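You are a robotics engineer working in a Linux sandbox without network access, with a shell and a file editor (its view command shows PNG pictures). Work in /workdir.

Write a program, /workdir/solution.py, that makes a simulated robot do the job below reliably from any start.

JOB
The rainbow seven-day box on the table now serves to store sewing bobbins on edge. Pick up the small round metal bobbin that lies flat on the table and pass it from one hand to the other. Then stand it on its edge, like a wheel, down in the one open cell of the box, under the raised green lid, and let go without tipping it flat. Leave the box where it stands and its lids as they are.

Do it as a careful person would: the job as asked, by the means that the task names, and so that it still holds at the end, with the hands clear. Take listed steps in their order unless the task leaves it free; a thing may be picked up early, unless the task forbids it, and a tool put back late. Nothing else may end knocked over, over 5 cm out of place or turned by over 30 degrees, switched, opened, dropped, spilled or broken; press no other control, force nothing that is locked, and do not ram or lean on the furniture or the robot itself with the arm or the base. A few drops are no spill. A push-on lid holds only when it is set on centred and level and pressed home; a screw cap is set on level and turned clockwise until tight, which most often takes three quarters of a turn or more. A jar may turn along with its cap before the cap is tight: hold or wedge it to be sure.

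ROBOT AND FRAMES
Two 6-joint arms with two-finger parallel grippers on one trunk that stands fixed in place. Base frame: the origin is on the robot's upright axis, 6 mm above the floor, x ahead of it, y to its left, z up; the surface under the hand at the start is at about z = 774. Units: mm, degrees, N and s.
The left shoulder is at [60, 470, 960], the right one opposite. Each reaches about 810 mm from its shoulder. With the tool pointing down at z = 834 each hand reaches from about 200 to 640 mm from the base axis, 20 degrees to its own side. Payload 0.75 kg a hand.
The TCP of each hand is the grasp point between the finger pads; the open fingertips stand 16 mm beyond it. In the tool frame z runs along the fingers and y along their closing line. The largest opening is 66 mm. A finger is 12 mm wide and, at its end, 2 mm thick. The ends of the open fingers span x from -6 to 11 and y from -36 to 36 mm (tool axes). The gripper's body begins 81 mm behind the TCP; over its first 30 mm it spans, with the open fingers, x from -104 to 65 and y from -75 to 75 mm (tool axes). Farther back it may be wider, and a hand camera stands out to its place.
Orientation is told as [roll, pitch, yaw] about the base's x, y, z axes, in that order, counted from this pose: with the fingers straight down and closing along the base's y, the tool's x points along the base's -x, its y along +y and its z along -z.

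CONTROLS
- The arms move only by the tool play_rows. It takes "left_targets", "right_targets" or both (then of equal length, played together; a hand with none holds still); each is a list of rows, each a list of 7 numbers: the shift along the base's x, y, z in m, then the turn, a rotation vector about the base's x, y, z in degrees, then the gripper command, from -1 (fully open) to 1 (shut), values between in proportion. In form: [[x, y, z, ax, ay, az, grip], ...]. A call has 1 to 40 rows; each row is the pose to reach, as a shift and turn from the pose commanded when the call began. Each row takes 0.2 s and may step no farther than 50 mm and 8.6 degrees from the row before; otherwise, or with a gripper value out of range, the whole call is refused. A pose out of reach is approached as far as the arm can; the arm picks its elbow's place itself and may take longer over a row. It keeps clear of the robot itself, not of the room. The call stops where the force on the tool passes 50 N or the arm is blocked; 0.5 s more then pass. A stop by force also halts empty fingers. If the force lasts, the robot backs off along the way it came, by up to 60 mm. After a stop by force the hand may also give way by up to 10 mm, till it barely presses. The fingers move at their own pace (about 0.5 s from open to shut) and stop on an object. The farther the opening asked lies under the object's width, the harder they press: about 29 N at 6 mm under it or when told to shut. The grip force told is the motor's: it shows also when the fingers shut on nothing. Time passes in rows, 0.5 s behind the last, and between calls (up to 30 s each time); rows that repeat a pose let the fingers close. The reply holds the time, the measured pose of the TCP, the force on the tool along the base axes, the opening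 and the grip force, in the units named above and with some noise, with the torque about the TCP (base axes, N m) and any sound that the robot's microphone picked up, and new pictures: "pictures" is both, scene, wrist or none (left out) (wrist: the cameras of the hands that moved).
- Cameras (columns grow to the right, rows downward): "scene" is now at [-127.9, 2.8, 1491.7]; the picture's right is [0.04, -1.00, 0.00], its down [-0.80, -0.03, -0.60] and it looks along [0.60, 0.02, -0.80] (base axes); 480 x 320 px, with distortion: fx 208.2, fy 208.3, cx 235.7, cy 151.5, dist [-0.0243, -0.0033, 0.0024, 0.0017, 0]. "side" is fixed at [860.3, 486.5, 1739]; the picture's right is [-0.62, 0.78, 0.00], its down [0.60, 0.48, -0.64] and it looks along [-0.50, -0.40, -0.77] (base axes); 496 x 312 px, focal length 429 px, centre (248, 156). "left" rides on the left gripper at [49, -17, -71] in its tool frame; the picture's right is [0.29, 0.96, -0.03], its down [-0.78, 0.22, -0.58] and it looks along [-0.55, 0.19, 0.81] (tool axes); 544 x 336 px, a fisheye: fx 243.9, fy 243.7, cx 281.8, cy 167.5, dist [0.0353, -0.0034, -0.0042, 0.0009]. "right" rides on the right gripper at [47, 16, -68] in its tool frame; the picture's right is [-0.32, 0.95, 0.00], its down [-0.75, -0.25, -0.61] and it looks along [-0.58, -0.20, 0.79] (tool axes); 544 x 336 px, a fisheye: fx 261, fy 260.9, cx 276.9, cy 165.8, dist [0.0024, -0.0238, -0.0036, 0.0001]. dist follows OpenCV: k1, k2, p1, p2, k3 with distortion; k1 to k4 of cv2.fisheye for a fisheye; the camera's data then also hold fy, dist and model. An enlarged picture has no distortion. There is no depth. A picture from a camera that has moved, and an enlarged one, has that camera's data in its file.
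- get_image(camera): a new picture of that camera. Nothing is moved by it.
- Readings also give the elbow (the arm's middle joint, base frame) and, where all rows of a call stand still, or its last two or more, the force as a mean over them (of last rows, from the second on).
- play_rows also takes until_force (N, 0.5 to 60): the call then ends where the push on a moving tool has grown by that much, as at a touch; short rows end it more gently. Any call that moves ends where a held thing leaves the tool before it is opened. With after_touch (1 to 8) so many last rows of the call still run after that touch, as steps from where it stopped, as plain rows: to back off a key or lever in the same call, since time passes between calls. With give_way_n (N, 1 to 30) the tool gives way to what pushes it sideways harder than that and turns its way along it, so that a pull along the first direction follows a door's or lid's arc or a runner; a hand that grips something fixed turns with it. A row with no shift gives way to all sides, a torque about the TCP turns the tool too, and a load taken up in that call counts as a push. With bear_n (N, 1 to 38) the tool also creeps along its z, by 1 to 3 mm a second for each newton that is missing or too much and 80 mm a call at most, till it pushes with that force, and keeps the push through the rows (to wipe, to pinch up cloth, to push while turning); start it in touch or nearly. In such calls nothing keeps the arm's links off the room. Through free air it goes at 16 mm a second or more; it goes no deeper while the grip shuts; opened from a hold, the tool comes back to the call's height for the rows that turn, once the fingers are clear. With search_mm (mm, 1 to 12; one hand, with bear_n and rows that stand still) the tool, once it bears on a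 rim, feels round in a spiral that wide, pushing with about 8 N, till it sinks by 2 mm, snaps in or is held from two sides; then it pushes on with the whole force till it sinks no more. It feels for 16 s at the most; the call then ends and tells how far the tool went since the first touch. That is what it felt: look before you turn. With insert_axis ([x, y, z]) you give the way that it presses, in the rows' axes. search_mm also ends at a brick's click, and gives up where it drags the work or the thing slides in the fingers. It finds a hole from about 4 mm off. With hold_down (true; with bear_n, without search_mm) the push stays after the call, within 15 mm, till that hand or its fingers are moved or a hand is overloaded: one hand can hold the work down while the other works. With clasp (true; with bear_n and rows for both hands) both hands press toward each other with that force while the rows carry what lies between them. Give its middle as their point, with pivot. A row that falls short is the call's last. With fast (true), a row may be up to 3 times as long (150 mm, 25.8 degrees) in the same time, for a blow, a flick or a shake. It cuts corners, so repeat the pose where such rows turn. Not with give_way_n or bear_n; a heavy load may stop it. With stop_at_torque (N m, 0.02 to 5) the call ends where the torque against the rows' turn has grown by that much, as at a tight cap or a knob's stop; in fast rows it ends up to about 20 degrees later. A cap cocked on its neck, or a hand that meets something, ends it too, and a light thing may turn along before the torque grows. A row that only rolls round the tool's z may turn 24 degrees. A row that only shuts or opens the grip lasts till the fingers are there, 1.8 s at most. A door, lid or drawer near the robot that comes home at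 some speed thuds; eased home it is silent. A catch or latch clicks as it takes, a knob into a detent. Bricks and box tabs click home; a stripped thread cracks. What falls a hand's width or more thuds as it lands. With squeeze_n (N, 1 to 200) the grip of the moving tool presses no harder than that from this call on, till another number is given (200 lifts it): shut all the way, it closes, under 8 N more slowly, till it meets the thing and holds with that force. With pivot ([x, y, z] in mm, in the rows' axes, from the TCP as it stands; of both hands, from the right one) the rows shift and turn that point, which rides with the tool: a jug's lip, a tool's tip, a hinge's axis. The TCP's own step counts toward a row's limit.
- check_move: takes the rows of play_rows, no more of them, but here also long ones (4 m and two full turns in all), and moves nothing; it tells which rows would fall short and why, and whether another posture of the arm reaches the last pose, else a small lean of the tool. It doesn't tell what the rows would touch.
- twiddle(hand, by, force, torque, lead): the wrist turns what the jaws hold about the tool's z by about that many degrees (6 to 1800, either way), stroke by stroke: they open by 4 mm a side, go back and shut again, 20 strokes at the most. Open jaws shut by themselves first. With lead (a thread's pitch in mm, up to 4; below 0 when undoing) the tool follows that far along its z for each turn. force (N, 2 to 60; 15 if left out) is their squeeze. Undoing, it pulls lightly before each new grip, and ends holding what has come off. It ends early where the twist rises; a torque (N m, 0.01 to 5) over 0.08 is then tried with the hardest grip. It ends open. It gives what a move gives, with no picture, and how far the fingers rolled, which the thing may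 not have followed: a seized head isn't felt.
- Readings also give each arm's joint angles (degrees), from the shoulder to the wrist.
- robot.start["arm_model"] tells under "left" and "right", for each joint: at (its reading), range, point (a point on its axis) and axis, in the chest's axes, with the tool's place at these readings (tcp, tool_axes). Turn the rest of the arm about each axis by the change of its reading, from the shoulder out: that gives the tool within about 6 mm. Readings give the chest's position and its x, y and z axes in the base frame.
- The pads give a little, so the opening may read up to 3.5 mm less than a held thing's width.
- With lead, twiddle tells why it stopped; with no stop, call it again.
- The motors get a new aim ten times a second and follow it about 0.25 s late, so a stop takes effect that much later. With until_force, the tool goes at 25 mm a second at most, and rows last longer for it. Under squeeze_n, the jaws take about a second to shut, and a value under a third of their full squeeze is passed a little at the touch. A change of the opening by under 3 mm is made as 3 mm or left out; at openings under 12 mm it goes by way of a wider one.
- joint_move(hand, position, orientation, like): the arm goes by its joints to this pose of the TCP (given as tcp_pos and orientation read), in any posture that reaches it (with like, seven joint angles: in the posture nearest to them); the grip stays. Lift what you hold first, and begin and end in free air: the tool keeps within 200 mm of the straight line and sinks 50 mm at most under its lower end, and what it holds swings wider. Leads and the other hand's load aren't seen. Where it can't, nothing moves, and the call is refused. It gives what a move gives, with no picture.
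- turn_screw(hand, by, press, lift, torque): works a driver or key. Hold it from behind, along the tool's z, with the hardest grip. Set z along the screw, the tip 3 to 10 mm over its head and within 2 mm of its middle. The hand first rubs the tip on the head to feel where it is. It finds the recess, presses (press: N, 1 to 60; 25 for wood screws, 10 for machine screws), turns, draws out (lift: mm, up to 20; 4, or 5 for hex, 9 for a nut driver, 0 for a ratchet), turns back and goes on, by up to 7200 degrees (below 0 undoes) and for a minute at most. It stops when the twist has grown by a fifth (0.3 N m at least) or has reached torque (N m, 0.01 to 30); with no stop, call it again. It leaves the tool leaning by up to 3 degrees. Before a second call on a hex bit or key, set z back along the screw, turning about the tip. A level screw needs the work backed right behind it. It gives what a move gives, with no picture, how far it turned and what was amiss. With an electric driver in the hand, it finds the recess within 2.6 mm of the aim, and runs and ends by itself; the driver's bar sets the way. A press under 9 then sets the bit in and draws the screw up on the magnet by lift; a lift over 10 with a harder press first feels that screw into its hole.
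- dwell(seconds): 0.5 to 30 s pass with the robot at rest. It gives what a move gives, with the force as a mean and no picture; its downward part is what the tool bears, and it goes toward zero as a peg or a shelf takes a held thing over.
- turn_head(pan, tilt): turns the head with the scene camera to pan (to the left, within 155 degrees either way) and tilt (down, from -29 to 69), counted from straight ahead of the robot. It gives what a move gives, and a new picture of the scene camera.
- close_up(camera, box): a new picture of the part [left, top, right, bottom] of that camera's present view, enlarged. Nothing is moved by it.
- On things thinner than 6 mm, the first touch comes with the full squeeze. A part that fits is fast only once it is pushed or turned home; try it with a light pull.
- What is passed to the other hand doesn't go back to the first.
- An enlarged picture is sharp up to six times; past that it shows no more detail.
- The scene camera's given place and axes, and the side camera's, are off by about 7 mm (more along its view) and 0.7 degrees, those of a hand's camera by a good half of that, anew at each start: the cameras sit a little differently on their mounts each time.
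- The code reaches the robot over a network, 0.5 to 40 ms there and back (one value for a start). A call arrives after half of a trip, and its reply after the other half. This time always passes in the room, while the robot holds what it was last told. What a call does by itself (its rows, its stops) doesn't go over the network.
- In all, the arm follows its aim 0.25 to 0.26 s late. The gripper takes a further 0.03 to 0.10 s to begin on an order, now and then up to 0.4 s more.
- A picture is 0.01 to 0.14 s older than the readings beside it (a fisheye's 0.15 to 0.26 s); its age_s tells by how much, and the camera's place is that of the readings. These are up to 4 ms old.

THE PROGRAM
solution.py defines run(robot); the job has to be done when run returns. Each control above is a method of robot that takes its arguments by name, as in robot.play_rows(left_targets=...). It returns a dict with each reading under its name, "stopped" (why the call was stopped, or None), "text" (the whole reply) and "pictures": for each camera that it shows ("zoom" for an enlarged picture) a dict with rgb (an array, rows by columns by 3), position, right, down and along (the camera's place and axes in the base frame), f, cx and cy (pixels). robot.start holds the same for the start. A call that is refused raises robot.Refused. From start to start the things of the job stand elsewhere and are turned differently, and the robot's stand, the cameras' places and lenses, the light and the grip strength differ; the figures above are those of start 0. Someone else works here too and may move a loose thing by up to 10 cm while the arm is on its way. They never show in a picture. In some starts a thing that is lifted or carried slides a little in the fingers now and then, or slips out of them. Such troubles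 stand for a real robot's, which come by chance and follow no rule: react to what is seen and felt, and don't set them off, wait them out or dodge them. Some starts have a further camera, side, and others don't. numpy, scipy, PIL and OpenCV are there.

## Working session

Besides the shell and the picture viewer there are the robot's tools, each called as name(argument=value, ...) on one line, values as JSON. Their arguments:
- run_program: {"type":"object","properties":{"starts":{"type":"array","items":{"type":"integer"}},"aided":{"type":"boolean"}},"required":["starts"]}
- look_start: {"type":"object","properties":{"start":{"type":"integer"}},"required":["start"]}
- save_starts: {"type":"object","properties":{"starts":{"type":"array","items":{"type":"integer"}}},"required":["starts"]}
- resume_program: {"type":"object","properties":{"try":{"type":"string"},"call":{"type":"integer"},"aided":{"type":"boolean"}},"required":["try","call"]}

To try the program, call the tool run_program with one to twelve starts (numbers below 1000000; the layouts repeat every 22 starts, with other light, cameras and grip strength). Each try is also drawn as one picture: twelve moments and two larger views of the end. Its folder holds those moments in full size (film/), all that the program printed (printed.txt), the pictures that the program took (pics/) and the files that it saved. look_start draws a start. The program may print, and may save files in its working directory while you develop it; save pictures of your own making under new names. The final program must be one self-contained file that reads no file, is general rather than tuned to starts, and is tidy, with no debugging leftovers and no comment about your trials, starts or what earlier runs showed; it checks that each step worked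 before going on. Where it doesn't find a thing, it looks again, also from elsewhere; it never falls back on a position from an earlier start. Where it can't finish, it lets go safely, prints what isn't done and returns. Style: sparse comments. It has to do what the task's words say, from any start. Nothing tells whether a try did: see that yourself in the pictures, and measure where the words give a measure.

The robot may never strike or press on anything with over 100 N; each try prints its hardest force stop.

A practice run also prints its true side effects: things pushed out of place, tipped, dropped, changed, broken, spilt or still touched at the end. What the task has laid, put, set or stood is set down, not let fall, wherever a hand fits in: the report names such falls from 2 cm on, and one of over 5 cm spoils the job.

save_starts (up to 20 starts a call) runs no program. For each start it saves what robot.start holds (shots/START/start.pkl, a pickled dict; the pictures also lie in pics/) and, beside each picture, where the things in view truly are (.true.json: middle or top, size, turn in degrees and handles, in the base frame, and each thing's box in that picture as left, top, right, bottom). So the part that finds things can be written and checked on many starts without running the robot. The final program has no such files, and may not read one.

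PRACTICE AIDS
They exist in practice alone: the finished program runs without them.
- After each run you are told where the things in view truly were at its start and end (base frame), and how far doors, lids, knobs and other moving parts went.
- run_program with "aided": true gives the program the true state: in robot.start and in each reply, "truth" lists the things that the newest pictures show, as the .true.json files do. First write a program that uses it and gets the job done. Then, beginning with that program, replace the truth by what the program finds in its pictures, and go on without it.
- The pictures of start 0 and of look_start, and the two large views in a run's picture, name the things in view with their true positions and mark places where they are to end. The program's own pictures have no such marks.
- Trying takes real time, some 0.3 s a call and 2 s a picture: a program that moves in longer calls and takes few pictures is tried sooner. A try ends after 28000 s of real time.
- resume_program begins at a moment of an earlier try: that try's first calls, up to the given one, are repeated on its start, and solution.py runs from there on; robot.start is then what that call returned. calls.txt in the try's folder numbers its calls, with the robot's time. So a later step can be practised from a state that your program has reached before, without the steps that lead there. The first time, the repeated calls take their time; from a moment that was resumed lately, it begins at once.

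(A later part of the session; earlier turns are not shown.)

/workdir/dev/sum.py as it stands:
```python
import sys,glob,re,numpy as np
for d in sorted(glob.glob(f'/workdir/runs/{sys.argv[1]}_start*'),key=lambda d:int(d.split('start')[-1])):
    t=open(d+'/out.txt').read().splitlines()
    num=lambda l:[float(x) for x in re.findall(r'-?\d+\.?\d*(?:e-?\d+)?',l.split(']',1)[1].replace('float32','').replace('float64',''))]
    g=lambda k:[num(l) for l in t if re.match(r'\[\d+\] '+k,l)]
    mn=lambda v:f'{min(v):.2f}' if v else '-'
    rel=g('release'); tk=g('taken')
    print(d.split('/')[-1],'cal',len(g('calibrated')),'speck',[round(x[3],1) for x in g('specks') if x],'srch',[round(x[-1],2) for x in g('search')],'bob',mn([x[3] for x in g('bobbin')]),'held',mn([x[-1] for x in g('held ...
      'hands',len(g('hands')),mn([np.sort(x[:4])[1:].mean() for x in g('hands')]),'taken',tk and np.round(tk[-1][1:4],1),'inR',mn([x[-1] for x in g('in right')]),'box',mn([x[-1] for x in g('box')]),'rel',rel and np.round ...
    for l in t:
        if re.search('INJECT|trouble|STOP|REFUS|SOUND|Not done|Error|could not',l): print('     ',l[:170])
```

run_program(starts=[62,84,66,46,57,59,60,61,64,65])

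```text
start 62: the program ran to its end; ended at 138 s after 89 calls; force stops 0; side effects: none; picture: runs/015_start62/film.png
truly, at the start (base frame, mm): bobbin middle [508.0, 164.0, 776.0], turned 33.0 degrees; thursday cell of the pill box top [422.0, 34.0, 773.0], turned 20.0 degrees; monday lid of the pill box middle [349.0, 7.0, 795.0], turned to -0.0 degrees (shut 0.0, open 125.0); tuesday lid of the pill box middle [373.0, 16.0, 795.0], turned to -0.0 degrees (shut 0.0, open 125.0); wednesday lid of the pill box middle [398.0, 25.0, 795.0], turned to -0.0 degrees (shut 0.0, open 125.0); thursday lid of the pill box middle [410.0, 67.0, 812.0], turned to 125.0 degrees (shut 0.0, open 125.0); pill box middle [422.0, 34.0, 782.0], turned 20.0 degrees; friday lid of the pill box middle [446.0, 43.0, 795.0], turned to -0.0 degrees (shut 0.0, open 125.0); saturday lid of the pill box middle [471.0, 52.0, 795.0], turned to -0.0 degrees (shut 0.0, open 125.0); sunday lid of the pill box middle [495.0, 60.0, 795.0], turned to -0.0 degrees (shut 0.0, open 125.0); sugar loaf slice middle [562.0, 349.0, 787.0], turned -92.0 degrees; saucer middle [562.0, 349.0, 780.0], turned -114.0 degrees
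truly, at the end (base frame, mm): bobbin middle [423.0, 39.0, 785.0], turned 21.0 degrees; thursday cell of the pill box top [422.0, 35.0, 773.0], turned 20.0 degrees; sugar loaf slice middle [562.0, 349.0, 787.0], turned -92.0 degrees; saucer middle [562.0, 349.0, 780.0], turned -114.0 degrees; thursday lid of the pill box middle [410.0, 67.0, 812.0], turned to 125.0 degrees (shut 0.0, open 125.0); sugar hammer middle [610.0, 477.0, 782.0], turned 14.0 degrees; sugar breaking block middle [572.0, 656.0, 800.0], turned -54.0 degrees
truly, parts that move: monday lid of the pill box turns from 0 (shut) to 125 (open) degrees: -0 at the start, -0 to -0 on the way, -0 at the end; tuesday lid of the pill box turns from 0 (shut) to 125 (open) degrees: -0 at the start, -0 to -0 on the way, -0 at the end; wednesday lid of the pill box turns from 0 (shut) to 125 (open) degrees: -0 at the start, -0 to -0 on the way, -0 at the end; thursday lid of the pill box turns from 0 (shut) to 125 (open) degrees: 125 at the start, 125 to 125 on the way, 125 at the end; friday lid of the pill box turns from 0 (shut) to 125 (open) degrees: -0 at the start, -0 to -0 on the way, -0 at the end; saturday lid of the pill box turns from 0 (shut) to 125 (open) degrees: -0 at the start, -0 to -0 on the way, -0 at the end; sunday lid of the pill box turns from 0 (shut) to 125 (open) degrees: -0 at the start, -0 to -0 on the way, -0 at the end
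[89] The bobbin was passed from the left hand to the right and stands on its edge in the open cell.

start 84: the program ran to its end; ended at 134 s after 89 calls; force stops 0; side effects: none; picture: runs/015_start84/film.png
truly, at the start (base frame, mm): bobbin middle [508.0, 164.0, 776.0], turned 33.0 degrees; thursday cell of the pill box top [422.0, 34.0, 773.0], turned 20.0 degrees; thursday lid of the pill box middle [410.0, 67.0, 812.0], turned to 125.0 degrees (shut 0.0, open 125.0); saturday lid of the pill box middle [471.0, 52.0, 795.0], turned to -0.0 degrees (shut 0.0, open 125.0); friday lid of the pill box middle [446.0, 43.0, 795.0], turned to -0.0 degrees (shut 0.0, open 125.0); sunday lid of the pill box middle [495.0, 60.0, 795.0], turned to -0.0 degrees (shut 0.0, open 125.0); wednesday lid of the pill box middle [398.0, 25.0, 795.0], turned to -0.0 degrees (shut 0.0, open 125.0); sugar loaf slice middle [562.0, 349.0, 787.0], turned -92.0 degrees; monday lid of the pill box middle [349.0, 7.0, 795.0], turned to -0.0 degrees (shut 0.0, open 125.0); pill box middle [422.0, 34.0, 782.0], turned 20.0 degrees; tuesday lid of the pill box middle [373.0, 16.0, 795.0], turned to -0.0 degrees (shut 0.0, open 125.0); saucer middle [562.0, 349.0, 780.0], turned -114.0 degrees; copper jug middle [738.0, 280.0, 852.0], turned -24.0 degrees; sugar hammer middle [610.0, 477.0, 782.0], turned 14.0 degrees
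truly, at the end (base frame, mm): bobbin middle [422.0, 36.0, 785.0], turned 22.0 degrees; thursday cell of the pill box top [422.0, 34.0, 773.0], turned 20.0 degrees; sugar loaf slice middle [562.0, 349.0, 787.0], turned -92.0 degrees; saucer middle [562.0, 349.0, 780.0], turned -114.0 degrees; thursday lid of the pill box middle [410.0, 67.0, 812.0], turned to 125.0 degrees (shut 0.0, open 125.0); sugar hammer middle [610.0, 477.0, 782.0], turned 14.0 degrees; sugar breaking block middle [572.0, 656.0, 800.0], turned -54.0 degrees
truly, parts that move: thursday lid of the pill box turns from 0 (shut) to 125 (open) degrees: 125 at the start, 125 to 125 on the way, 125 at the end; saturday lid of the pill box turns from 0 (shut) to 125 (open) degrees: -0 at the start, -0 to -0 on the way, -0 at the end; friday lid of the pill box turns from 0 (shut) to 125 (open) degrees: -0 at the start, -0 to -0 on the way, -0 at the end; sunday lid of the pill box turns from 0 (shut) to 125 (open) degrees: -0 at the start, -0 to -0 on the way, -0 at the end; wednesday lid of the pill box turns from 0 (shut) to 125 (open) degrees: -0 at the start, -0 to -0 on the way, -0 at the end; monday lid of the pill box turns from 0 (shut) to 125 (open) degrees: -0 at the start, -0 to -0 on the way, -0 at the end; tuesday lid of the pill box turns from 0 (shut) to 125 (open) degrees: -0 at the start, -0 to -0 on the way, -0 at the end
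[89] The bobbin was passed from the left hand to the right and stands on its edge in the open cell.

start 66: the program ran to its end; ended at 133 s after 86 calls; force stops 0; side effects: none; picture: runs/015_start66/film.png
truly, at the start (base frame, mm): bobbin middle [489.0, 149.0, 779.0], turned -174.0 degrees; thursday cell of the pill box top [443.0, -8.0, 776.0], turned 44.0 degrees; thursday lid of the pill box middle [419.0, 16.0, 815.0], turned to 125.0 degrees (shut 0.0, open 125.0); monday lid of the pill box middle [387.0, -63.0, 798.0], turned to -0.0 degrees (shut 0.0, open 125.0); sugar loaf slice middle [557.0, 247.0, 792.0], turned -91.0 degrees; sunday lid of the pill box middle [500.0, 45.0, 798.0], turned to -0.0 degrees (shut 0.0, open 125.0); saturday lid of the pill box middle [481.0, 27.0, 798.0], turned to -0.0 degrees (shut 0.0, open 125.0); tuesday lid of the pill box middle [406.0, -45.0, 798.0], turned to -0.0 degrees (shut 0.0, open 125.0); saucer middle [557.0, 247.0, 783.0], turned -112.0 degrees; friday lid of the pill box middle [462.0, 9.0, 798.0], turned to -0.0 degrees (shut 0.0, open 125.0); wednesday lid of the pill box middle [424.0, -27.0, 798.0], turned to -0.0 degrees (shut 0.0, open 125.0); pill box middle [443.0, -8.0, 785.0], turned 44.0 degrees; sugar hammer middle [602.0, 404.0, 785.0], turned 8.0 degrees; copper jug middle [748.0, 305.0, 855.0], turned 15.0 degrees
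truly, at the end (base frame, mm): bobbin middle [445.0, -7.0, 788.0], turned -136.0 degrees; thursday cell of the pill box top [443.0, -8.0, 776.0], turned 44.0 degrees; sugar loaf slice middle [557.0, 247.0, 792.0], turned -91.0 degrees; saucer middle [557.0, 247.0, 783.0], turned -112.0 degrees; sugar hammer middle [602.0, 404.0, 785.0], turned 8.0 degrees; sugar breaking block middle [603.0, 591.0, 803.0], turned -63.0 degrees; monday lid of the pill box middle [387.0, -63.0, 798.0], turned to -0.0 degrees (shut 0.0, open 125.0)
truly, parts that move: thursday lid of the pill box turns from 0 (shut) to 125 (open) degrees: 125 at the start, 125 to 125 on the way, 125 at the end; monday lid of the pill box turns from 0 (shut) to 125 (open) degrees: -0 at the start, -0 to -0 on the way, -0 at the end; sunday lid of the pill box turns from 0 (shut) to 125 (open) degrees: -0 at the start, -0 to -0 on the way, -0 at the end; saturday lid of the pill box turns from 0 (shut) to 125 (open) degrees: -0 at the start, -0 to -0 on the way, -0 at the end; tuesday lid of the pill box turns from 0 (shut) to 125 (open) degrees: -0 at the start, -0 to -0 on the way, -0 at the end; friday lid of the pill box turns from 0 (shut) to 125 (open) degrees: -0 at the start, -0 to -0 on the way, -0 at the end; wednesday lid of the pill box turns from 0 (shut) to 125 (open) degrees: -0 at the start, -0 to -0 on the way, -0 at the end
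[86] The bobbin was passed from the left hand to the right and stands on its edge in the open cell.

start 46: the program ran to its end; ended at 165 s after 106 calls; force stops 0; side effects: none; picture: runs/015_start46/film.png
truly, at the start (base frame, mm): bobbin middle [511.0, 29.0, 790.0], turned -105.0 degrees; thursday cell of the pill box top [359.0, -143.0, 786.0], turned 170.0 degrees; thursday lid of the pill box middle [354.0, -177.0, 826.0], turned to 125.0 degrees (shut 0.0, open 125.0); monday lid of the pill box middle [436.0, -155.0, 809.0], turned to -0.0 degrees (shut 0.0, open 125.0); tuesday lid of the pill box middle [411.0, -151.0, 809.0], turned to -0.0 degrees (shut 0.0, open 125.0); wednesday lid of the pill box middle [385.0, -147.0, 809.0], turned to -0.0 degrees (shut 0.0, open 125.0); friday lid of the pill box middle [334.0, -138.0, 809.0], turned to -0.0 degrees (shut 0.0, open 125.0); pill box middle [359.0, -143.0, 796.0], turned 170.0 degrees; saturday lid of the pill box middle [308.0, -134.0, 809.0], turned to -0.0 degrees (shut 0.0, open 125.0); sunday lid of the pill box middle [283.0, -129.0, 809.0], turned to -0.0 degrees (shut 0.0, open 125.0); sugar loaf slice middle [611.0, 206.0, 801.0], turned -95.0 degrees; saucer middle [611.0, 206.0, 793.0], turned -118.0 degrees
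truly, at the end (base frame, mm): bobbin middle [359.0, -143.0, 798.0], turned 170.0 degrees; thursday cell of the pill box top [359.0, -143.0, 786.0], turned 170.0 degrees; thursday lid of the pill box middle [354.0, -177.0, 826.0], turned to 125.0 degrees (shut 0.0, open 125.0); saturday lid of the pill box middle [308.0, -134.0, 809.0], turned to -0.0 degrees (shut 0.0, open 125.0); friday lid of the pill box middle [334.0, -138.0, 809.0], turned to -0.0 degrees (shut 0.0, open 125.0); sunday lid of the pill box middle [283.0, -129.0, 809.0], turned to -0.0 degrees (shut 0.0, open 125.0); wednesday lid of the pill box middle [385.0, -147.0, 809.0], turned to -0.0 degrees (shut 0.0, open 125.0); pill box middle [359.0, -143.0, 796.0], turned 170.0 degrees; tuesday lid of the pill box middle [411.0, -151.0, 809.0], turned to -0.0 degrees (shut 0.0, open 125.0); monday lid of the pill box middle [436.0, -155.0, 809.0], turned to -0.0 degrees (shut 0.0, open 125.0)
truly, parts that move: thursday lid of the pill box turns from 0 (shut) to 125 (open) degrees: 125 at the start, 125 to 125 on the way, 125 at the end; monday lid of the pill box turns from 0 (shut) to 125 (open) degrees: -0 at the start, -0 to -0 on the way, -0 at the end; tuesday lid of the pill box turns from 0 (shut) to 125 (open) degrees: -0 at the start, -0 to -0 on the way, -0 at the end; wednesday lid of the pill box turns from 0 (shut) to 125 (open) degrees: -0 at the start, -0 to -0 on the way, -0 at the end; friday lid of the pill box turns from 0 (shut) to 125 (open) degrees: -0 at the start, -0 to -0 on the way, -0 at the end; saturday lid of the pill box turns from 0 (shut) to 125 (open) degrees: -0 at the start, -0 to -0 on the way, -0 at the end; sunday lid of the pill box turns from 0 (shut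) to 125 (open) degrees: -0 at the start, -0 to -0 on the way, -0 at the end
[106] The bobbin was passed from the left hand to the right and stands on its edge in the open cell.

start 57: the program ran to its end; ended at 162 s after 103 calls; force stops 0; side effects: none; picture: runs/015_start57/film.png
truly, at the start (base frame, mm): bobbin middle [505.0, 175.0, 791.0], turned -171.0 degrees; thursday cell of the pill box top [353.0, -64.0, 788.0], turned 85.0 degrees; thursday lid of the pill box middle [319.0, -60.0, 827.0], turned to 125.0 degrees (shut 0.0, open 125.0); friday lid of the pill box middle [357.0, -38.0, 810.0], turned to -0.0 degrees (shut 0.0, open 125.0); wednesday lid of the pill box middle [352.0, -90.0, 810.0], turned to -0.0 degrees (shut 0.0, open 125.0); saturday lid of the pill box middle [359.0, -12.0, 810.0], turned to -0.0 degrees (shut 0.0, open 125.0); tuesday lid of the pill box middle [349.0, -115.0, 810.0], turned to -0.0 degrees (shut 0.0, open 125.0); pill box middle [353.0, -64.0, 797.0], turned 85.0 degrees; sunday lid of the pill box middle [362.0, 14.0, 810.0], turned to -0.0 degrees (shut 0.0, open 125.0); monday lid of the pill box middle [347.0, -141.0, 810.0], turned to -0.0 degrees (shut 0.0, open 125.0); sugar loaf slice middle [590.0, 301.0, 804.0], turned -47.0 degrees; saucer middle [590.0, 301.0, 795.0], turned -68.0 degrees
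truly, at the end (base frame, mm): bobbin middle [352.0, -66.0, 800.0], turned 88.0 degrees; thursday cell of the pill box top [353.0, -64.0, 788.0], turned 85.0 degrees; monday lid of the pill box middle [347.0, -141.0, 810.0], turned to -0.0 degrees (shut 0.0, open 125.0); tuesday lid of the pill box middle [349.0, -115.0, 810.0], turned to -0.0 degrees (shut 0.0, open 125.0); wednesday lid of the pill box middle [352.0, -90.0, 810.0], turned to -0.0 degrees (shut 0.0, open 125.0); sugar loaf slice middle [590.0, 301.0, 804.0], turned -47.0 degrees; saucer middle [590.0, 301.0, 795.0], turned -68.0 degrees; thursday lid of the pill box middle [319.0, -60.0, 827.0], turned to 125.0 degrees (shut 0.0, open 125.0); sugar hammer middle [592.0, 467.0, 797.0], turned -13.0 degrees; pill box middle [353.0, -64.0, 797.0], turned 85.0 degrees; friday lid of the pill box middle [357.0, -38.0, 810.0], turned to -0.0 degrees (shut 0.0, open 125.0)
truly, parts that move: thursday lid of the pill box turns from 0 (shut) to 125 (open) degrees: 125 at the start, 125 to 125 on the way, 125 at the end; friday lid of the pill box turns from 0 (shut) to 125 (open) degrees: -0 at the start, -0 to -0 on the way, -0 at the end; wednesday lid of the pill box turns from 0 (shut) to 125 (open) degrees: -0 at the start, -0 to -0 on the way, -0 at the end; saturday lid of the pill box turns from 0 (shut) to 125 (open) degrees: -0 at the start, -0 to -0 on the way, -0 at the end; tuesday lid of the pill box turns from 0 (shut) to 125 (open) degrees: -0 at the start, -0 to -0 on the way, -0 at the end; sunday lid of the pill box turns from 0 (shut) to 125 (open) degrees: -0 at the start, -0 to -0 on the way, -0 at the end; monday lid of the pill box turns from 0 (shut) to 125 (open) degrees: -0 at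 the start, -0 to -0 on the way, -0 at the end
[103] The bobbin was passed from the left hand to the right and stands on its edge in the open cell.

start 59: the program ran to its end; ended at 155 s after 104 calls; force stops 0; side effects: none; picture: runs/015_start59/film.png
truly, at the start (base frame, mm): bobbin middle [361.0, 107.0, 780.0], turned 95.0 degrees; thursday cell of the pill box top [368.0, -139.0, 776.0], turned 1.0 degrees; thursday lid of the pill box middle [367.0, -104.0, 815.0], turned to 125.0 degrees (shut 0.0, open 125.0); tuesday lid of the pill box middle [316.0, -141.0, 798.0], turned to -0.0 degrees (shut 0.0, open 125.0); wednesday lid of the pill box middle [342.0, -140.0, 798.0], turned to -0.0 degrees (shut 0.0, open 125.0); monday lid of the pill box middle [290.0, -141.0, 798.0], turned to -0.0 degrees (shut 0.0, open 125.0); friday lid of the pill box middle [394.0, -139.0, 798.0], turned to -0.0 degrees (shut 0.0, open 125.0); saturday lid of the pill box middle [420.0, -138.0, 798.0], turned to -0.0 degrees (shut 0.0, open 125.0); pill box middle [368.0, -139.0, 785.0], turned 1.0 degrees; sunday lid of the pill box middle [446.0, -138.0, 798.0], turned to -0.0 degrees (shut 0.0, open 125.0); sugar loaf slice middle [609.0, 311.0, 792.0], turned -148.0 degrees; saucer middle [609.0, 311.0, 783.0], turned -169.0 degrees
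truly, at the end (base frame, mm): bobbin middle [368.0, -137.0, 788.0], turned -179.0 degrees; thursday cell of the pill box top [368.0, -139.0, 776.0], turned 1.0 degrees; monday lid of the pill box middle [290.0, -141.0, 798.0], turned to -0.0 degrees (shut 0.0, open 125.0); tuesday lid of the pill box middle [316.0, -141.0, 798.0], turned to -0.0 degrees (shut 0.0, open 125.0); wednesday lid of the pill box middle [342.0, -140.0, 798.0], turned to -0.0 degrees (shut 0.0, open 125.0); friday lid of the pill box middle [394.0, -139.0, 798.0], turned to -0.0 degrees (shut 0.0, open 125.0); pill box middle [368.0, -139.0, 785.0], turned 1.0 degrees; saturday lid of the pill box middle [420.0, -138.0, 798.0], turned to -0.0 degrees (shut 0.0, open 125.0); thursday lid of the pill box middle [367.0, -104.0, 815.0], turned to 125.0 degrees (shut 0.0, open 125.0); sunday lid of the pill box middle [446.0, -138.0, 798.0], turned to -0.0 degrees (shut 0.0, open 125.0); sugar loaf slice middle [609.0, 311.0, 792.0], turned -148.0 degrees; saucer middle [609.0, 311.0, 783.0], turned -169.0 degrees
truly, parts that move: thursday lid of the pill box turns from 0 (shut) to 125 (open) degrees: 125 at the start, 125 to 125 on the way, 125 at the end; tuesday lid of the pill box turns from 0 (shut) to 125 (open) degrees: -0 at the start, -0 to -0 on the way, -0 at the end; wednesday lid of the pill box turns from 0 (shut) to 125 (open) degrees: -0 at the start, -0 to -0 on the way, -0 at the end; monday lid of the pill box turns from 0 (shut) to 125 (open) degrees: -0 at the start, -0 to -0 on the way, -0 at the end; friday lid of the pill box turns from 0 (shut) to 125 (open) degrees: -0 at the start, -0 to -0 on the way, -0 at the end; saturday lid of the pill box turns from 0 (shut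) to 125 (open) degrees: -0 at the start, -0 to -0 on the way, -0 at the end; sunday lid of the pill box turns from 0 (shut) to 125 (open) degrees: -0 at the start, -0 to -0 on the way, -0 at the end
[104] The bobbin was passed from the left hand to the right and stands on its edge in the open cell.

start 60: the program ran to its end; ended at 132 s after 87 calls; force stops 0; side effects: none; picture: runs/015_start60/film.png
truly, at the start (base frame, mm): bobbin middle [540.0, 191.0, 791.0], turned -167.0 degrees; thursday cell of the pill box top [405.0, -154.0, 787.0], turned -15.0 degrees; thursday lid of the pill box middle [414.0, -121.0, 827.0], turned to 125.0 degrees (shut 0.0, open 125.0); monday lid of the pill box middle [330.0, -135.0, 810.0], turned to -0.0 degrees (shut 0.0, open 125.0); tuesday lid of the pill box middle [355.0, -142.0, 810.0], turned to -0.0 degrees (shut 0.0, open 125.0); wednesday lid of the pill box middle [380.0, -148.0, 810.0], turned to -0.0 degrees (shut 0.0, open 125.0); friday lid of the pill box middle [430.0, -162.0, 810.0], turned to -0.0 degrees (shut 0.0, open 125.0); pill box middle [405.0, -154.0, 797.0], turned -15.0 degrees; saturday lid of the pill box middle [455.0, -168.0, 810.0], turned to -0.0 degrees (shut 0.0, open 125.0); sunday lid of the pill box middle [480.0, -175.0, 810.0], turned to -0.0 degrees (shut 0.0, open 125.0); sugar loaf slice middle [589.0, 316.0, 804.0], turned -120.0 degrees; saucer middle [589.0, 316.0, 795.0], turned -141.0 degrees
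truly, at the end (base frame, mm): bobbin middle [406.0, -153.0, 799.0], turned 165.0 degrees; thursday cell of the pill box top [405.0, -154.0, 787.0], turned -15.0 degrees; monday lid of the pill box middle [330.0, -135.0, 810.0], turned to -0.0 degrees (shut 0.0, open 125.0); tuesday lid of the pill box middle [355.0, -142.0, 810.0], turned to -0.0 degrees (shut 0.0, open 125.0); wednesday lid of the pill box middle [380.0, -148.0, 810.0], turned to -0.0 degrees (shut 0.0, open 125.0); friday lid of the pill box middle [430.0, -162.0, 810.0], turned to -0.0 degrees (shut 0.0, open 125.0); pill box middle [405.0, -154.0, 797.0], turned -15.0 degrees; saturday lid of the pill box middle [455.0, -168.0, 810.0], turned to -0.0 degrees (shut 0.0, open 125.0); thursday lid of the pill box middle [414.0, -121.0, 827.0], turned to 125.0 degrees (shut 0.0, open 125.0); sunday lid of the pill box middle [480.0, -175.0, 810.0], turned to -0.0 degrees (shut 0.0, open 125.0); sugar loaf slice middle [589.0, 316.0, 804.0], turned -120.0 degrees; saucer middle [589.0, 316.0, 795.0], turned -141.0 degrees; sugar hammer middle [603.0, 423.0, 796.0], turned -4.0 degrees
truly, parts that move: thursday lid of the pill box turns from 0 (shut) to 125 (open) degrees: 125 at the start, 125 to 125 on the way, 125 at the end; monday lid of the pill box turns from 0 (shut) to 125 (open) degrees: -0 at the start, -0 to -0 on the way, -0 at the end; tuesday lid of the pill box turns from 0 (shut) to 125 (open) degrees: -0 at the start, -0 to -0 on the way, -0 at the end; wednesday lid of the pill box turns from 0 (shut) to 125 (open) degrees: -0 at the start, -0 to -0 on the way, -0 at the end; friday lid of the pill box turns from 0 (shut) to 125 (open) degrees: -0 at the start, -0 to -0 on the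 way, -0 at the end; saturday lid of the pill box turns from 0 (shut) to 125 (open) degrees: -0 at the start, -0 to -0 on the way, -0 at the end; sunday lid of the pill box turns from 0 (shut) to 125 (open) degrees: -0 at the start, -0 to -0 on the way, -0 at the end
[87] The bobbin was passed from the left hand to the right and stands on its edge in the open cell.

start 61: the program ran to its end; ended at 158 s after 101 calls; force stops 0; side effects: none; picture: runs/015_start61/film.png
truly, at the start (base frame, mm): bobbin middle [540.0, 156.0, 779.0], turned 116.0 degrees; thursday cell of the pill box top [414.0, -134.0, 775.0], turned 133.0 degrees; thursday lid of the pill box middle [389.0, -157.0, 815.0], turned to 125.0 degrees (shut 0.0, open 125.0); sunday lid of the pill box middle [362.0, -76.0, 798.0], turned to -0.0 degrees (shut 0.0, open 125.0); saturday lid of the pill box middle [379.0, -95.0, 798.0], turned to -0.0 degrees (shut 0.0, open 125.0); friday lid of the pill box middle [397.0, -114.0, 798.0], turned to -0.0 degrees (shut 0.0, open 125.0); wednesday lid of the pill box middle [433.0, -152.0, 798.0], turned to -0.0 degrees (shut 0.0, open 125.0); pill box middle [414.0, -134.0, 785.0], turned 133.0 degrees; tuesday lid of the pill box middle [450.0, -171.0, 798.0], turned to -0.0 degrees (shut 0.0, open 125.0); monday lid of the pill box middle [468.0, -190.0, 798.0], turned to -0.0 degrees (shut 0.0, open 125.0); sugar breaking block middle [691.0, 529.0, 803.0], turned -68.0 degrees; saffron mortar middle [719.0, 848.0, 808.0], turned -96.0 degrees
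truly, at the end (base frame, mm): bobbin middle [414.0, -135.0, 788.0], turned -46.0 degrees; thursday cell of the pill box top [414.0, -134.0, 775.0], turned 133.0 degrees; thursday lid of the pill box middle [389.0, -157.0, 815.0], turned to 125.0 degrees (shut 0.0, open 125.0); monday lid of the pill box middle [468.0, -190.0, 798.0], turned to -0.0 degrees (shut 0.0, open 125.0); tuesday lid of the pill box middle [450.0, -171.0, 798.0], turned to -0.0 degrees (shut 0.0, open 125.0); wednesday lid of the pill box middle [433.0, -152.0, 798.0], turned to -0.0 degrees (shut 0.0, open 125.0); friday lid of the pill box middle [397.0, -114.0, 798.0], turned to -0.0 degrees (shut 0.0, open 125.0); pill box middle [414.0, -134.0, 785.0], turned 133.0 degrees; saturday lid of the pill box middle [379.0, -95.0, 798.0], turned to -0.0 degrees (shut 0.0, open 125.0); sunday lid of the pill box middle [362.0, -76.0, 798.0], turned to -0.0 degrees (shut 0.0, open 125.0)
truly, parts that move: thursday lid of the pill box turns from 0 (shut) to 125 (open) degrees: 125 at the start, 125 to 125 on the way, 125 at the end; sunday lid of the pill box turns from 0 (shut) to 125 (open) degrees: -0 at the start, -0 to -0 on the way, -0 at the end; saturday lid of the pill box turns from 0 (shut) to 125 (open) degrees: -0 at the start, -0 to -0 on the way, -0 at the end; friday lid of the pill box turns from 0 (shut) to 125 (open) degrees: -0 at the start, -0 to -0 on the way, -0 at the end; wednesday lid of the pill box turns from 0 (shut) to 125 (open) degrees: -0 at the start, -0 to -0 on the way, -0 at the end; tuesday lid of the pill box turns from 0 (shut) to 125 (open) degrees: -0 at the start, -0 to -0 on the way, -0 at the end; monday lid of the pill box turns from 0 (shut) to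 125 (open) degrees: -0 at the start, -0 to -0 on the way, -0 at the end; kitchen scale tare button slides from 0 (shut) to 2 (open) mm: -0 at the start, -0 to -0 on the way, -0 at the end
[101] The bobbin was passed from the left hand to the right and stands on its edge in the open cell.

start 64: the program ran to its end; ended at 116 s after 83 calls; force stops 0; side effects: none; picture: runs/015_start64/film.png
truly, at the start (base frame, mm): bobbin middle [402.0, 117.0, 792.0], turned 9.0 degrees; thursday cell of the pill box top [463.0, -114.0, 788.0], turned 50.0 degrees; monday lid of the pill box middle [414.0, -174.0, 811.0], turned to -0.0 degrees (shut 0.0, open 125.0); thursday lid of the pill box middle [437.0, -92.0, 827.0], turned to 125.0 degrees (shut 0.0, open 125.0); tuesday lid of the pill box middle [431.0, -154.0, 811.0], turned to -0.0 degrees (shut 0.0, open 125.0); wednesday lid of the pill box middle [447.0, -134.0, 811.0], turned to -0.0 degrees (shut 0.0, open 125.0); friday lid of the pill box middle [481.0, -94.0, 811.0], turned to -0.0 degrees (shut 0.0, open 125.0); pill box middle [463.0, -114.0, 797.0], turned 50.0 degrees; saturday lid of the pill box middle [498.0, -75.0, 811.0], turned to -0.0 degrees (shut 0.0, open 125.0); sunday lid of the pill box middle [514.0, -55.0, 811.0], turned to -0.0 degrees (shut 0.0, open 125.0); sugar loaf slice middle [504.0, 365.0, 804.0], turned -128.0 degrees; saucer middle [504.0, 365.0, 796.0], turned -149.0 degrees; copper jug middle [683.0, 281.0, 868.0], turned 28.0 degrees
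truly, at the end (base frame, mm): bobbin middle [463.0, -113.0, 800.0], turned 49.0 degrees; thursday cell of the pill box top [463.0, -114.0, 788.0], turned 50.0 degrees; sugar loaf slice middle [504.0, 365.0, 804.0], turned -128.0 degrees; saucer middle [504.0, 365.0, 796.0], turned -149.0 degrees; monday lid of the pill box middle [414.0, -174.0, 811.0], turned to -0.0 degrees (shut 0.0, open 125.0); tuesday lid of the pill box middle [431.0, -154.0, 811.0], turned to -0.0 degrees (shut 0.0, open 125.0); sugar hammer middle [547.0, 485.0, 797.0], turned -16.0 degrees; wednesday lid of the pill box middle [447.0, -134.0, 811.0], turned to -0.0 degrees (shut 0.0, open 125.0); thursday lid of the pill box middle [437.0, -92.0, 827.0], turned to 125.0 degrees (shut 0.0, open 125.0); pill box middle [463.0, -114.0, 797.0], turned 50.0 degrees; sugar breaking block middle [564.0, 670.0, 816.0], turned -41.0 degrees; friday lid of the pill box middle [481.0, -94.0, 811.0], turned to -0.0 degrees (shut 0.0, open 125.0)
truly, parts that move: monday lid of the pill box turns from 0 (shut) to 125 (open) degrees: -0 at the start, -0 to -0 on the way, -0 at the end; thursday lid of the pill box turns from 0 (shut) to 125 (open) degrees: 125 at the start, 125 to 125 on the way, 125 at the end; tuesday lid of the pill box turns from 0 (shut) to 125 (open) degrees: -0 at the start, -0 to -0 on the way, -0 at the end; wednesday lid of the pill box turns from 0 (shut) to 125 (open) degrees: -0 at the start, -0 to -0 on the way, -0 at the end; friday lid of the pill box turns from 0 (shut) to 125 (open) degrees: -0 at the start, -0 to -0 on the way, -0 at the end; saturday lid of the pill box turns from 0 (shut) to 125 (open) degrees: -0 at the start, -0 to -0 on the way, -0 at the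 end; sunday lid of the pill box turns from 0 (shut) to 125 (open) degrees: -0 at the start, -0 to -0 on the way, -0 at the end
[83] The bobbin was passed from the left hand to the right and stands on its edge in the open cell.

start 65: the program ran to its end; ended at 120 s after 83 calls; force stops 0; side effects: none; picture: runs/015_start65/film.png
truly, at the start (base frame, mm): bobbin middle [417.0, 48.0, 777.0], turned -28.0 degrees; thursday cell of the pill box top [440.0, -96.0, 773.0], turned 5.0 degrees; monday lid of the pill box middle [362.0, -103.0, 795.0], turned to -0.0 degrees (shut 0.0, open 125.0); tuesday lid of the pill box middle [388.0, -101.0, 795.0], turned to -0.0 degrees (shut 0.0, open 125.0); wednesday lid of the pill box middle [414.0, -99.0, 795.0], turned to -0.0 degrees (shut 0.0, open 125.0); thursday lid of the pill box middle [437.0, -61.0, 812.0], turned to 125.0 degrees (shut 0.0, open 125.0); friday lid of the pill box middle [466.0, -94.0, 795.0], turned to -0.0 degrees (shut 0.0, open 125.0); pill box middle [440.0, -96.0, 782.0], turned 5.0 degrees; saturday lid of the pill box middle [492.0, -92.0, 795.0], turned to -0.0 degrees (shut 0.0, open 125.0); sunday lid of the pill box middle [517.0, -90.0, 795.0], turned to -0.0 degrees (shut 0.0, open 125.0); sugar loaf slice middle [567.0, 245.0, 787.0], turned -85.0 degrees; saucer middle [567.0, 245.0, 780.0], turned -108.0 degrees
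truly, at the end (base frame, mm): bobbin middle [442.0, -95.0, 785.0], turned -175.0 degrees; thursday cell of the pill box top [440.0, -96.0, 773.0], turned 5.0 degrees; sugar breaking block middle [549.0, 560.0, 800.0], turned -72.0 degrees; monday lid of the pill box middle [362.0, -103.0, 795.0], turned to -0.0 degrees (shut 0.0, open 125.0); tuesday lid of the pill box middle [388.0, -101.0, 795.0], turned to -0.0 degrees (shut 0.0, open 125.0); sugar loaf slice middle [567.0, 245.0, 787.0], turned -85.0 degrees; wednesday lid of the pill box middle [414.0, -99.0, 795.0], turned to -0.0 degrees (shut 0.0, open 125.0); saucer middle [567.0, 245.0, 780.0], turned -108.0 degrees; pill box middle [440.0, -96.0, 782.0], turned 5.0 degrees; sugar hammer middle [606.0, 357.0, 782.0], turned -23.0 degrees; friday lid of the pill box middle [466.0, -94.0, 795.0], turned to -0.0 degrees (shut 0.0, open 125.0); thursday lid of the pill box middle [437.0, -61.0, 812.0], turned to 125.0 degrees (shut 0.0, open 125.0)
truly, parts that move: monday lid of the pill box turns from 0 (shut) to 125 (open) degrees: -0 at the start, -0 to -0 on the way, -0 at the end; tuesday lid of the pill box turns from 0 (shut) to 125 (open) degrees: -0 at the start, -0 to -0 on the way, -0 at the end; wednesday lid of the pill box turns from 0 (shut) to 125 (open) degrees: -0 at the start, -0 to -0 on the way, -0 at the end; thursday lid of the pill box turns from 0 (shut) to 125 (open) degrees: 125 at the start, 125 to 125 on the way, 125 at the end; friday lid of the pill box turns from 0 (shut) to 125 (open) degrees: -0 at the start, -0 to -0 on the way, -0 at the end; saturday lid of the pill box turns from 0 (shut) to 125 (open) degrees: -0 at the start, -0 to -0 on the way, -0 at the end;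 sunday lid of the pill box turns from 0 (shut) to 125 (open) degrees: -0 at the start, -0 to -0 on the way, -0 at the end
[83] The bobbin was passed from the left hand to the right and stands on its edge in the open cell.
```

```bash
cd /workdir && python3 dev/sum.py 015 2>&1 | tail -60; cat build.sh; ls keep; wc -l src/*
```

```text
015_start46 cal 2 speck [5.8, 6.0] srch [0.85, 0.84] bob 0.84 held 0.90 hands 5 0.84 taken [ 1.  -0.4  0.2] inR 0.90 box 0.67 rel [ -0.1  -0.7 -11.1] chk 0.92
      [26] Going on after a trouble: the bobbin is no longer where it was seen.
015_start57 cal 2 speck [5.4, 6.7] srch [0.81, 0.83] bob 0.88 held 0.92 hands 5 0.87 taken [ 1.2  0.1 -0.2] inR 0.86 box 0.66 rel [ -0.7  -0.4 -10.8] chk 0.92
      [26] Going on after a trouble: the bobbin is no longer where it was seen.
015_start59 cal 2 speck [6.6, 5.5] srch [0.95, 0.95] bob 0.90 held 0.89 hands 6 0.86 taken [0.3 0.2 0.3] inR 0.79 box 0.70 rel [ -0.6   0.9 -10. ] chk 0.93
      [26] Going on after a trouble: the bobbin is no longer where it was seen.
015_start60 cal 2 speck [5.2] srch [0.81] bob 0.89 held 0.91 hands 5 0.90 taken [ 1.6  0.1 -0.3] inR 0.72 box 0.71 rel [ 1.5 -0.  -8.9] chk 0.97
015_start61 cal 2 speck [5.2, 5.2] srch [0.8, 0.94] bob 0.87 held 0.85 hands 5 0.83 taken [0.1 0.6 0.2] inR 0.81 box 0.74 rel [  0.8  -1.7 -10.1] chk 0.90
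      [26] Going on after a trouble: the bobbin is no longer where it was seen.
015_start62 cal 2 speck [5.8] srch [0.96] bob 0.94 held 0.93 hands 5 0.88 taken [ 1.9 -0.1 -0.6] inR 0.83 box 0.65 rel [  1.    1.7 -10.5] chk 0.87
015_start64 cal 2 speck [5.8] srch [0.82] bob 0.88 held 0.78 hands 5 0.82 taken [ 0.6 -0.1  0.4] inR 0.75 box 0.51 rel [ 0.8 -0.  -9. ] chk 0.82
015_start65 cal 2 speck [6.0] srch [0.99] bob 0.89 held 0.82 hands 5 0.83 taken [ 1.1 -0.2  0.3] inR 0.82 box 0.70 rel [ -0.5  -0.5 -11.4] chk 0.93
015_start66 cal 2 speck [5.2] srch [0.85] bob 0.87 held 0.90 hands 5 0.88 taken [ 0.8  0.8 -0.2] inR 0.80 box 0.47 rel [  1.9   0.3 -10.3] chk 0.81
015_start84 cal 2 speck [5.9] srch [0.88] bob 0.95 held 0.86 hands 5 0.88 taken [ 1.5  0.1 -0.5] inR 0.44 box 0.73 rel [  0.6  -1.1 -10.1] chk 0.93
#!/bin/sh
cd /workdir
if [ "$1" = final ]; then cat src/*.py | grep -v '# DEV$' > solution.py; else cat src/*.py $1 dev/logwrap.py > solution.py; fi
python3 -B -c "import solution" && wc -l solution.py
src_v1
src_v2
src_v3
src_v4
src_v5
v1_final.py
   68 src/10_geo.py
  151 src/20_fit.py
  330 src/30_things.py
  226 src/40_rig.py
   69 src/50_survey.py
  483 src/60_job.py
 1327 total
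```

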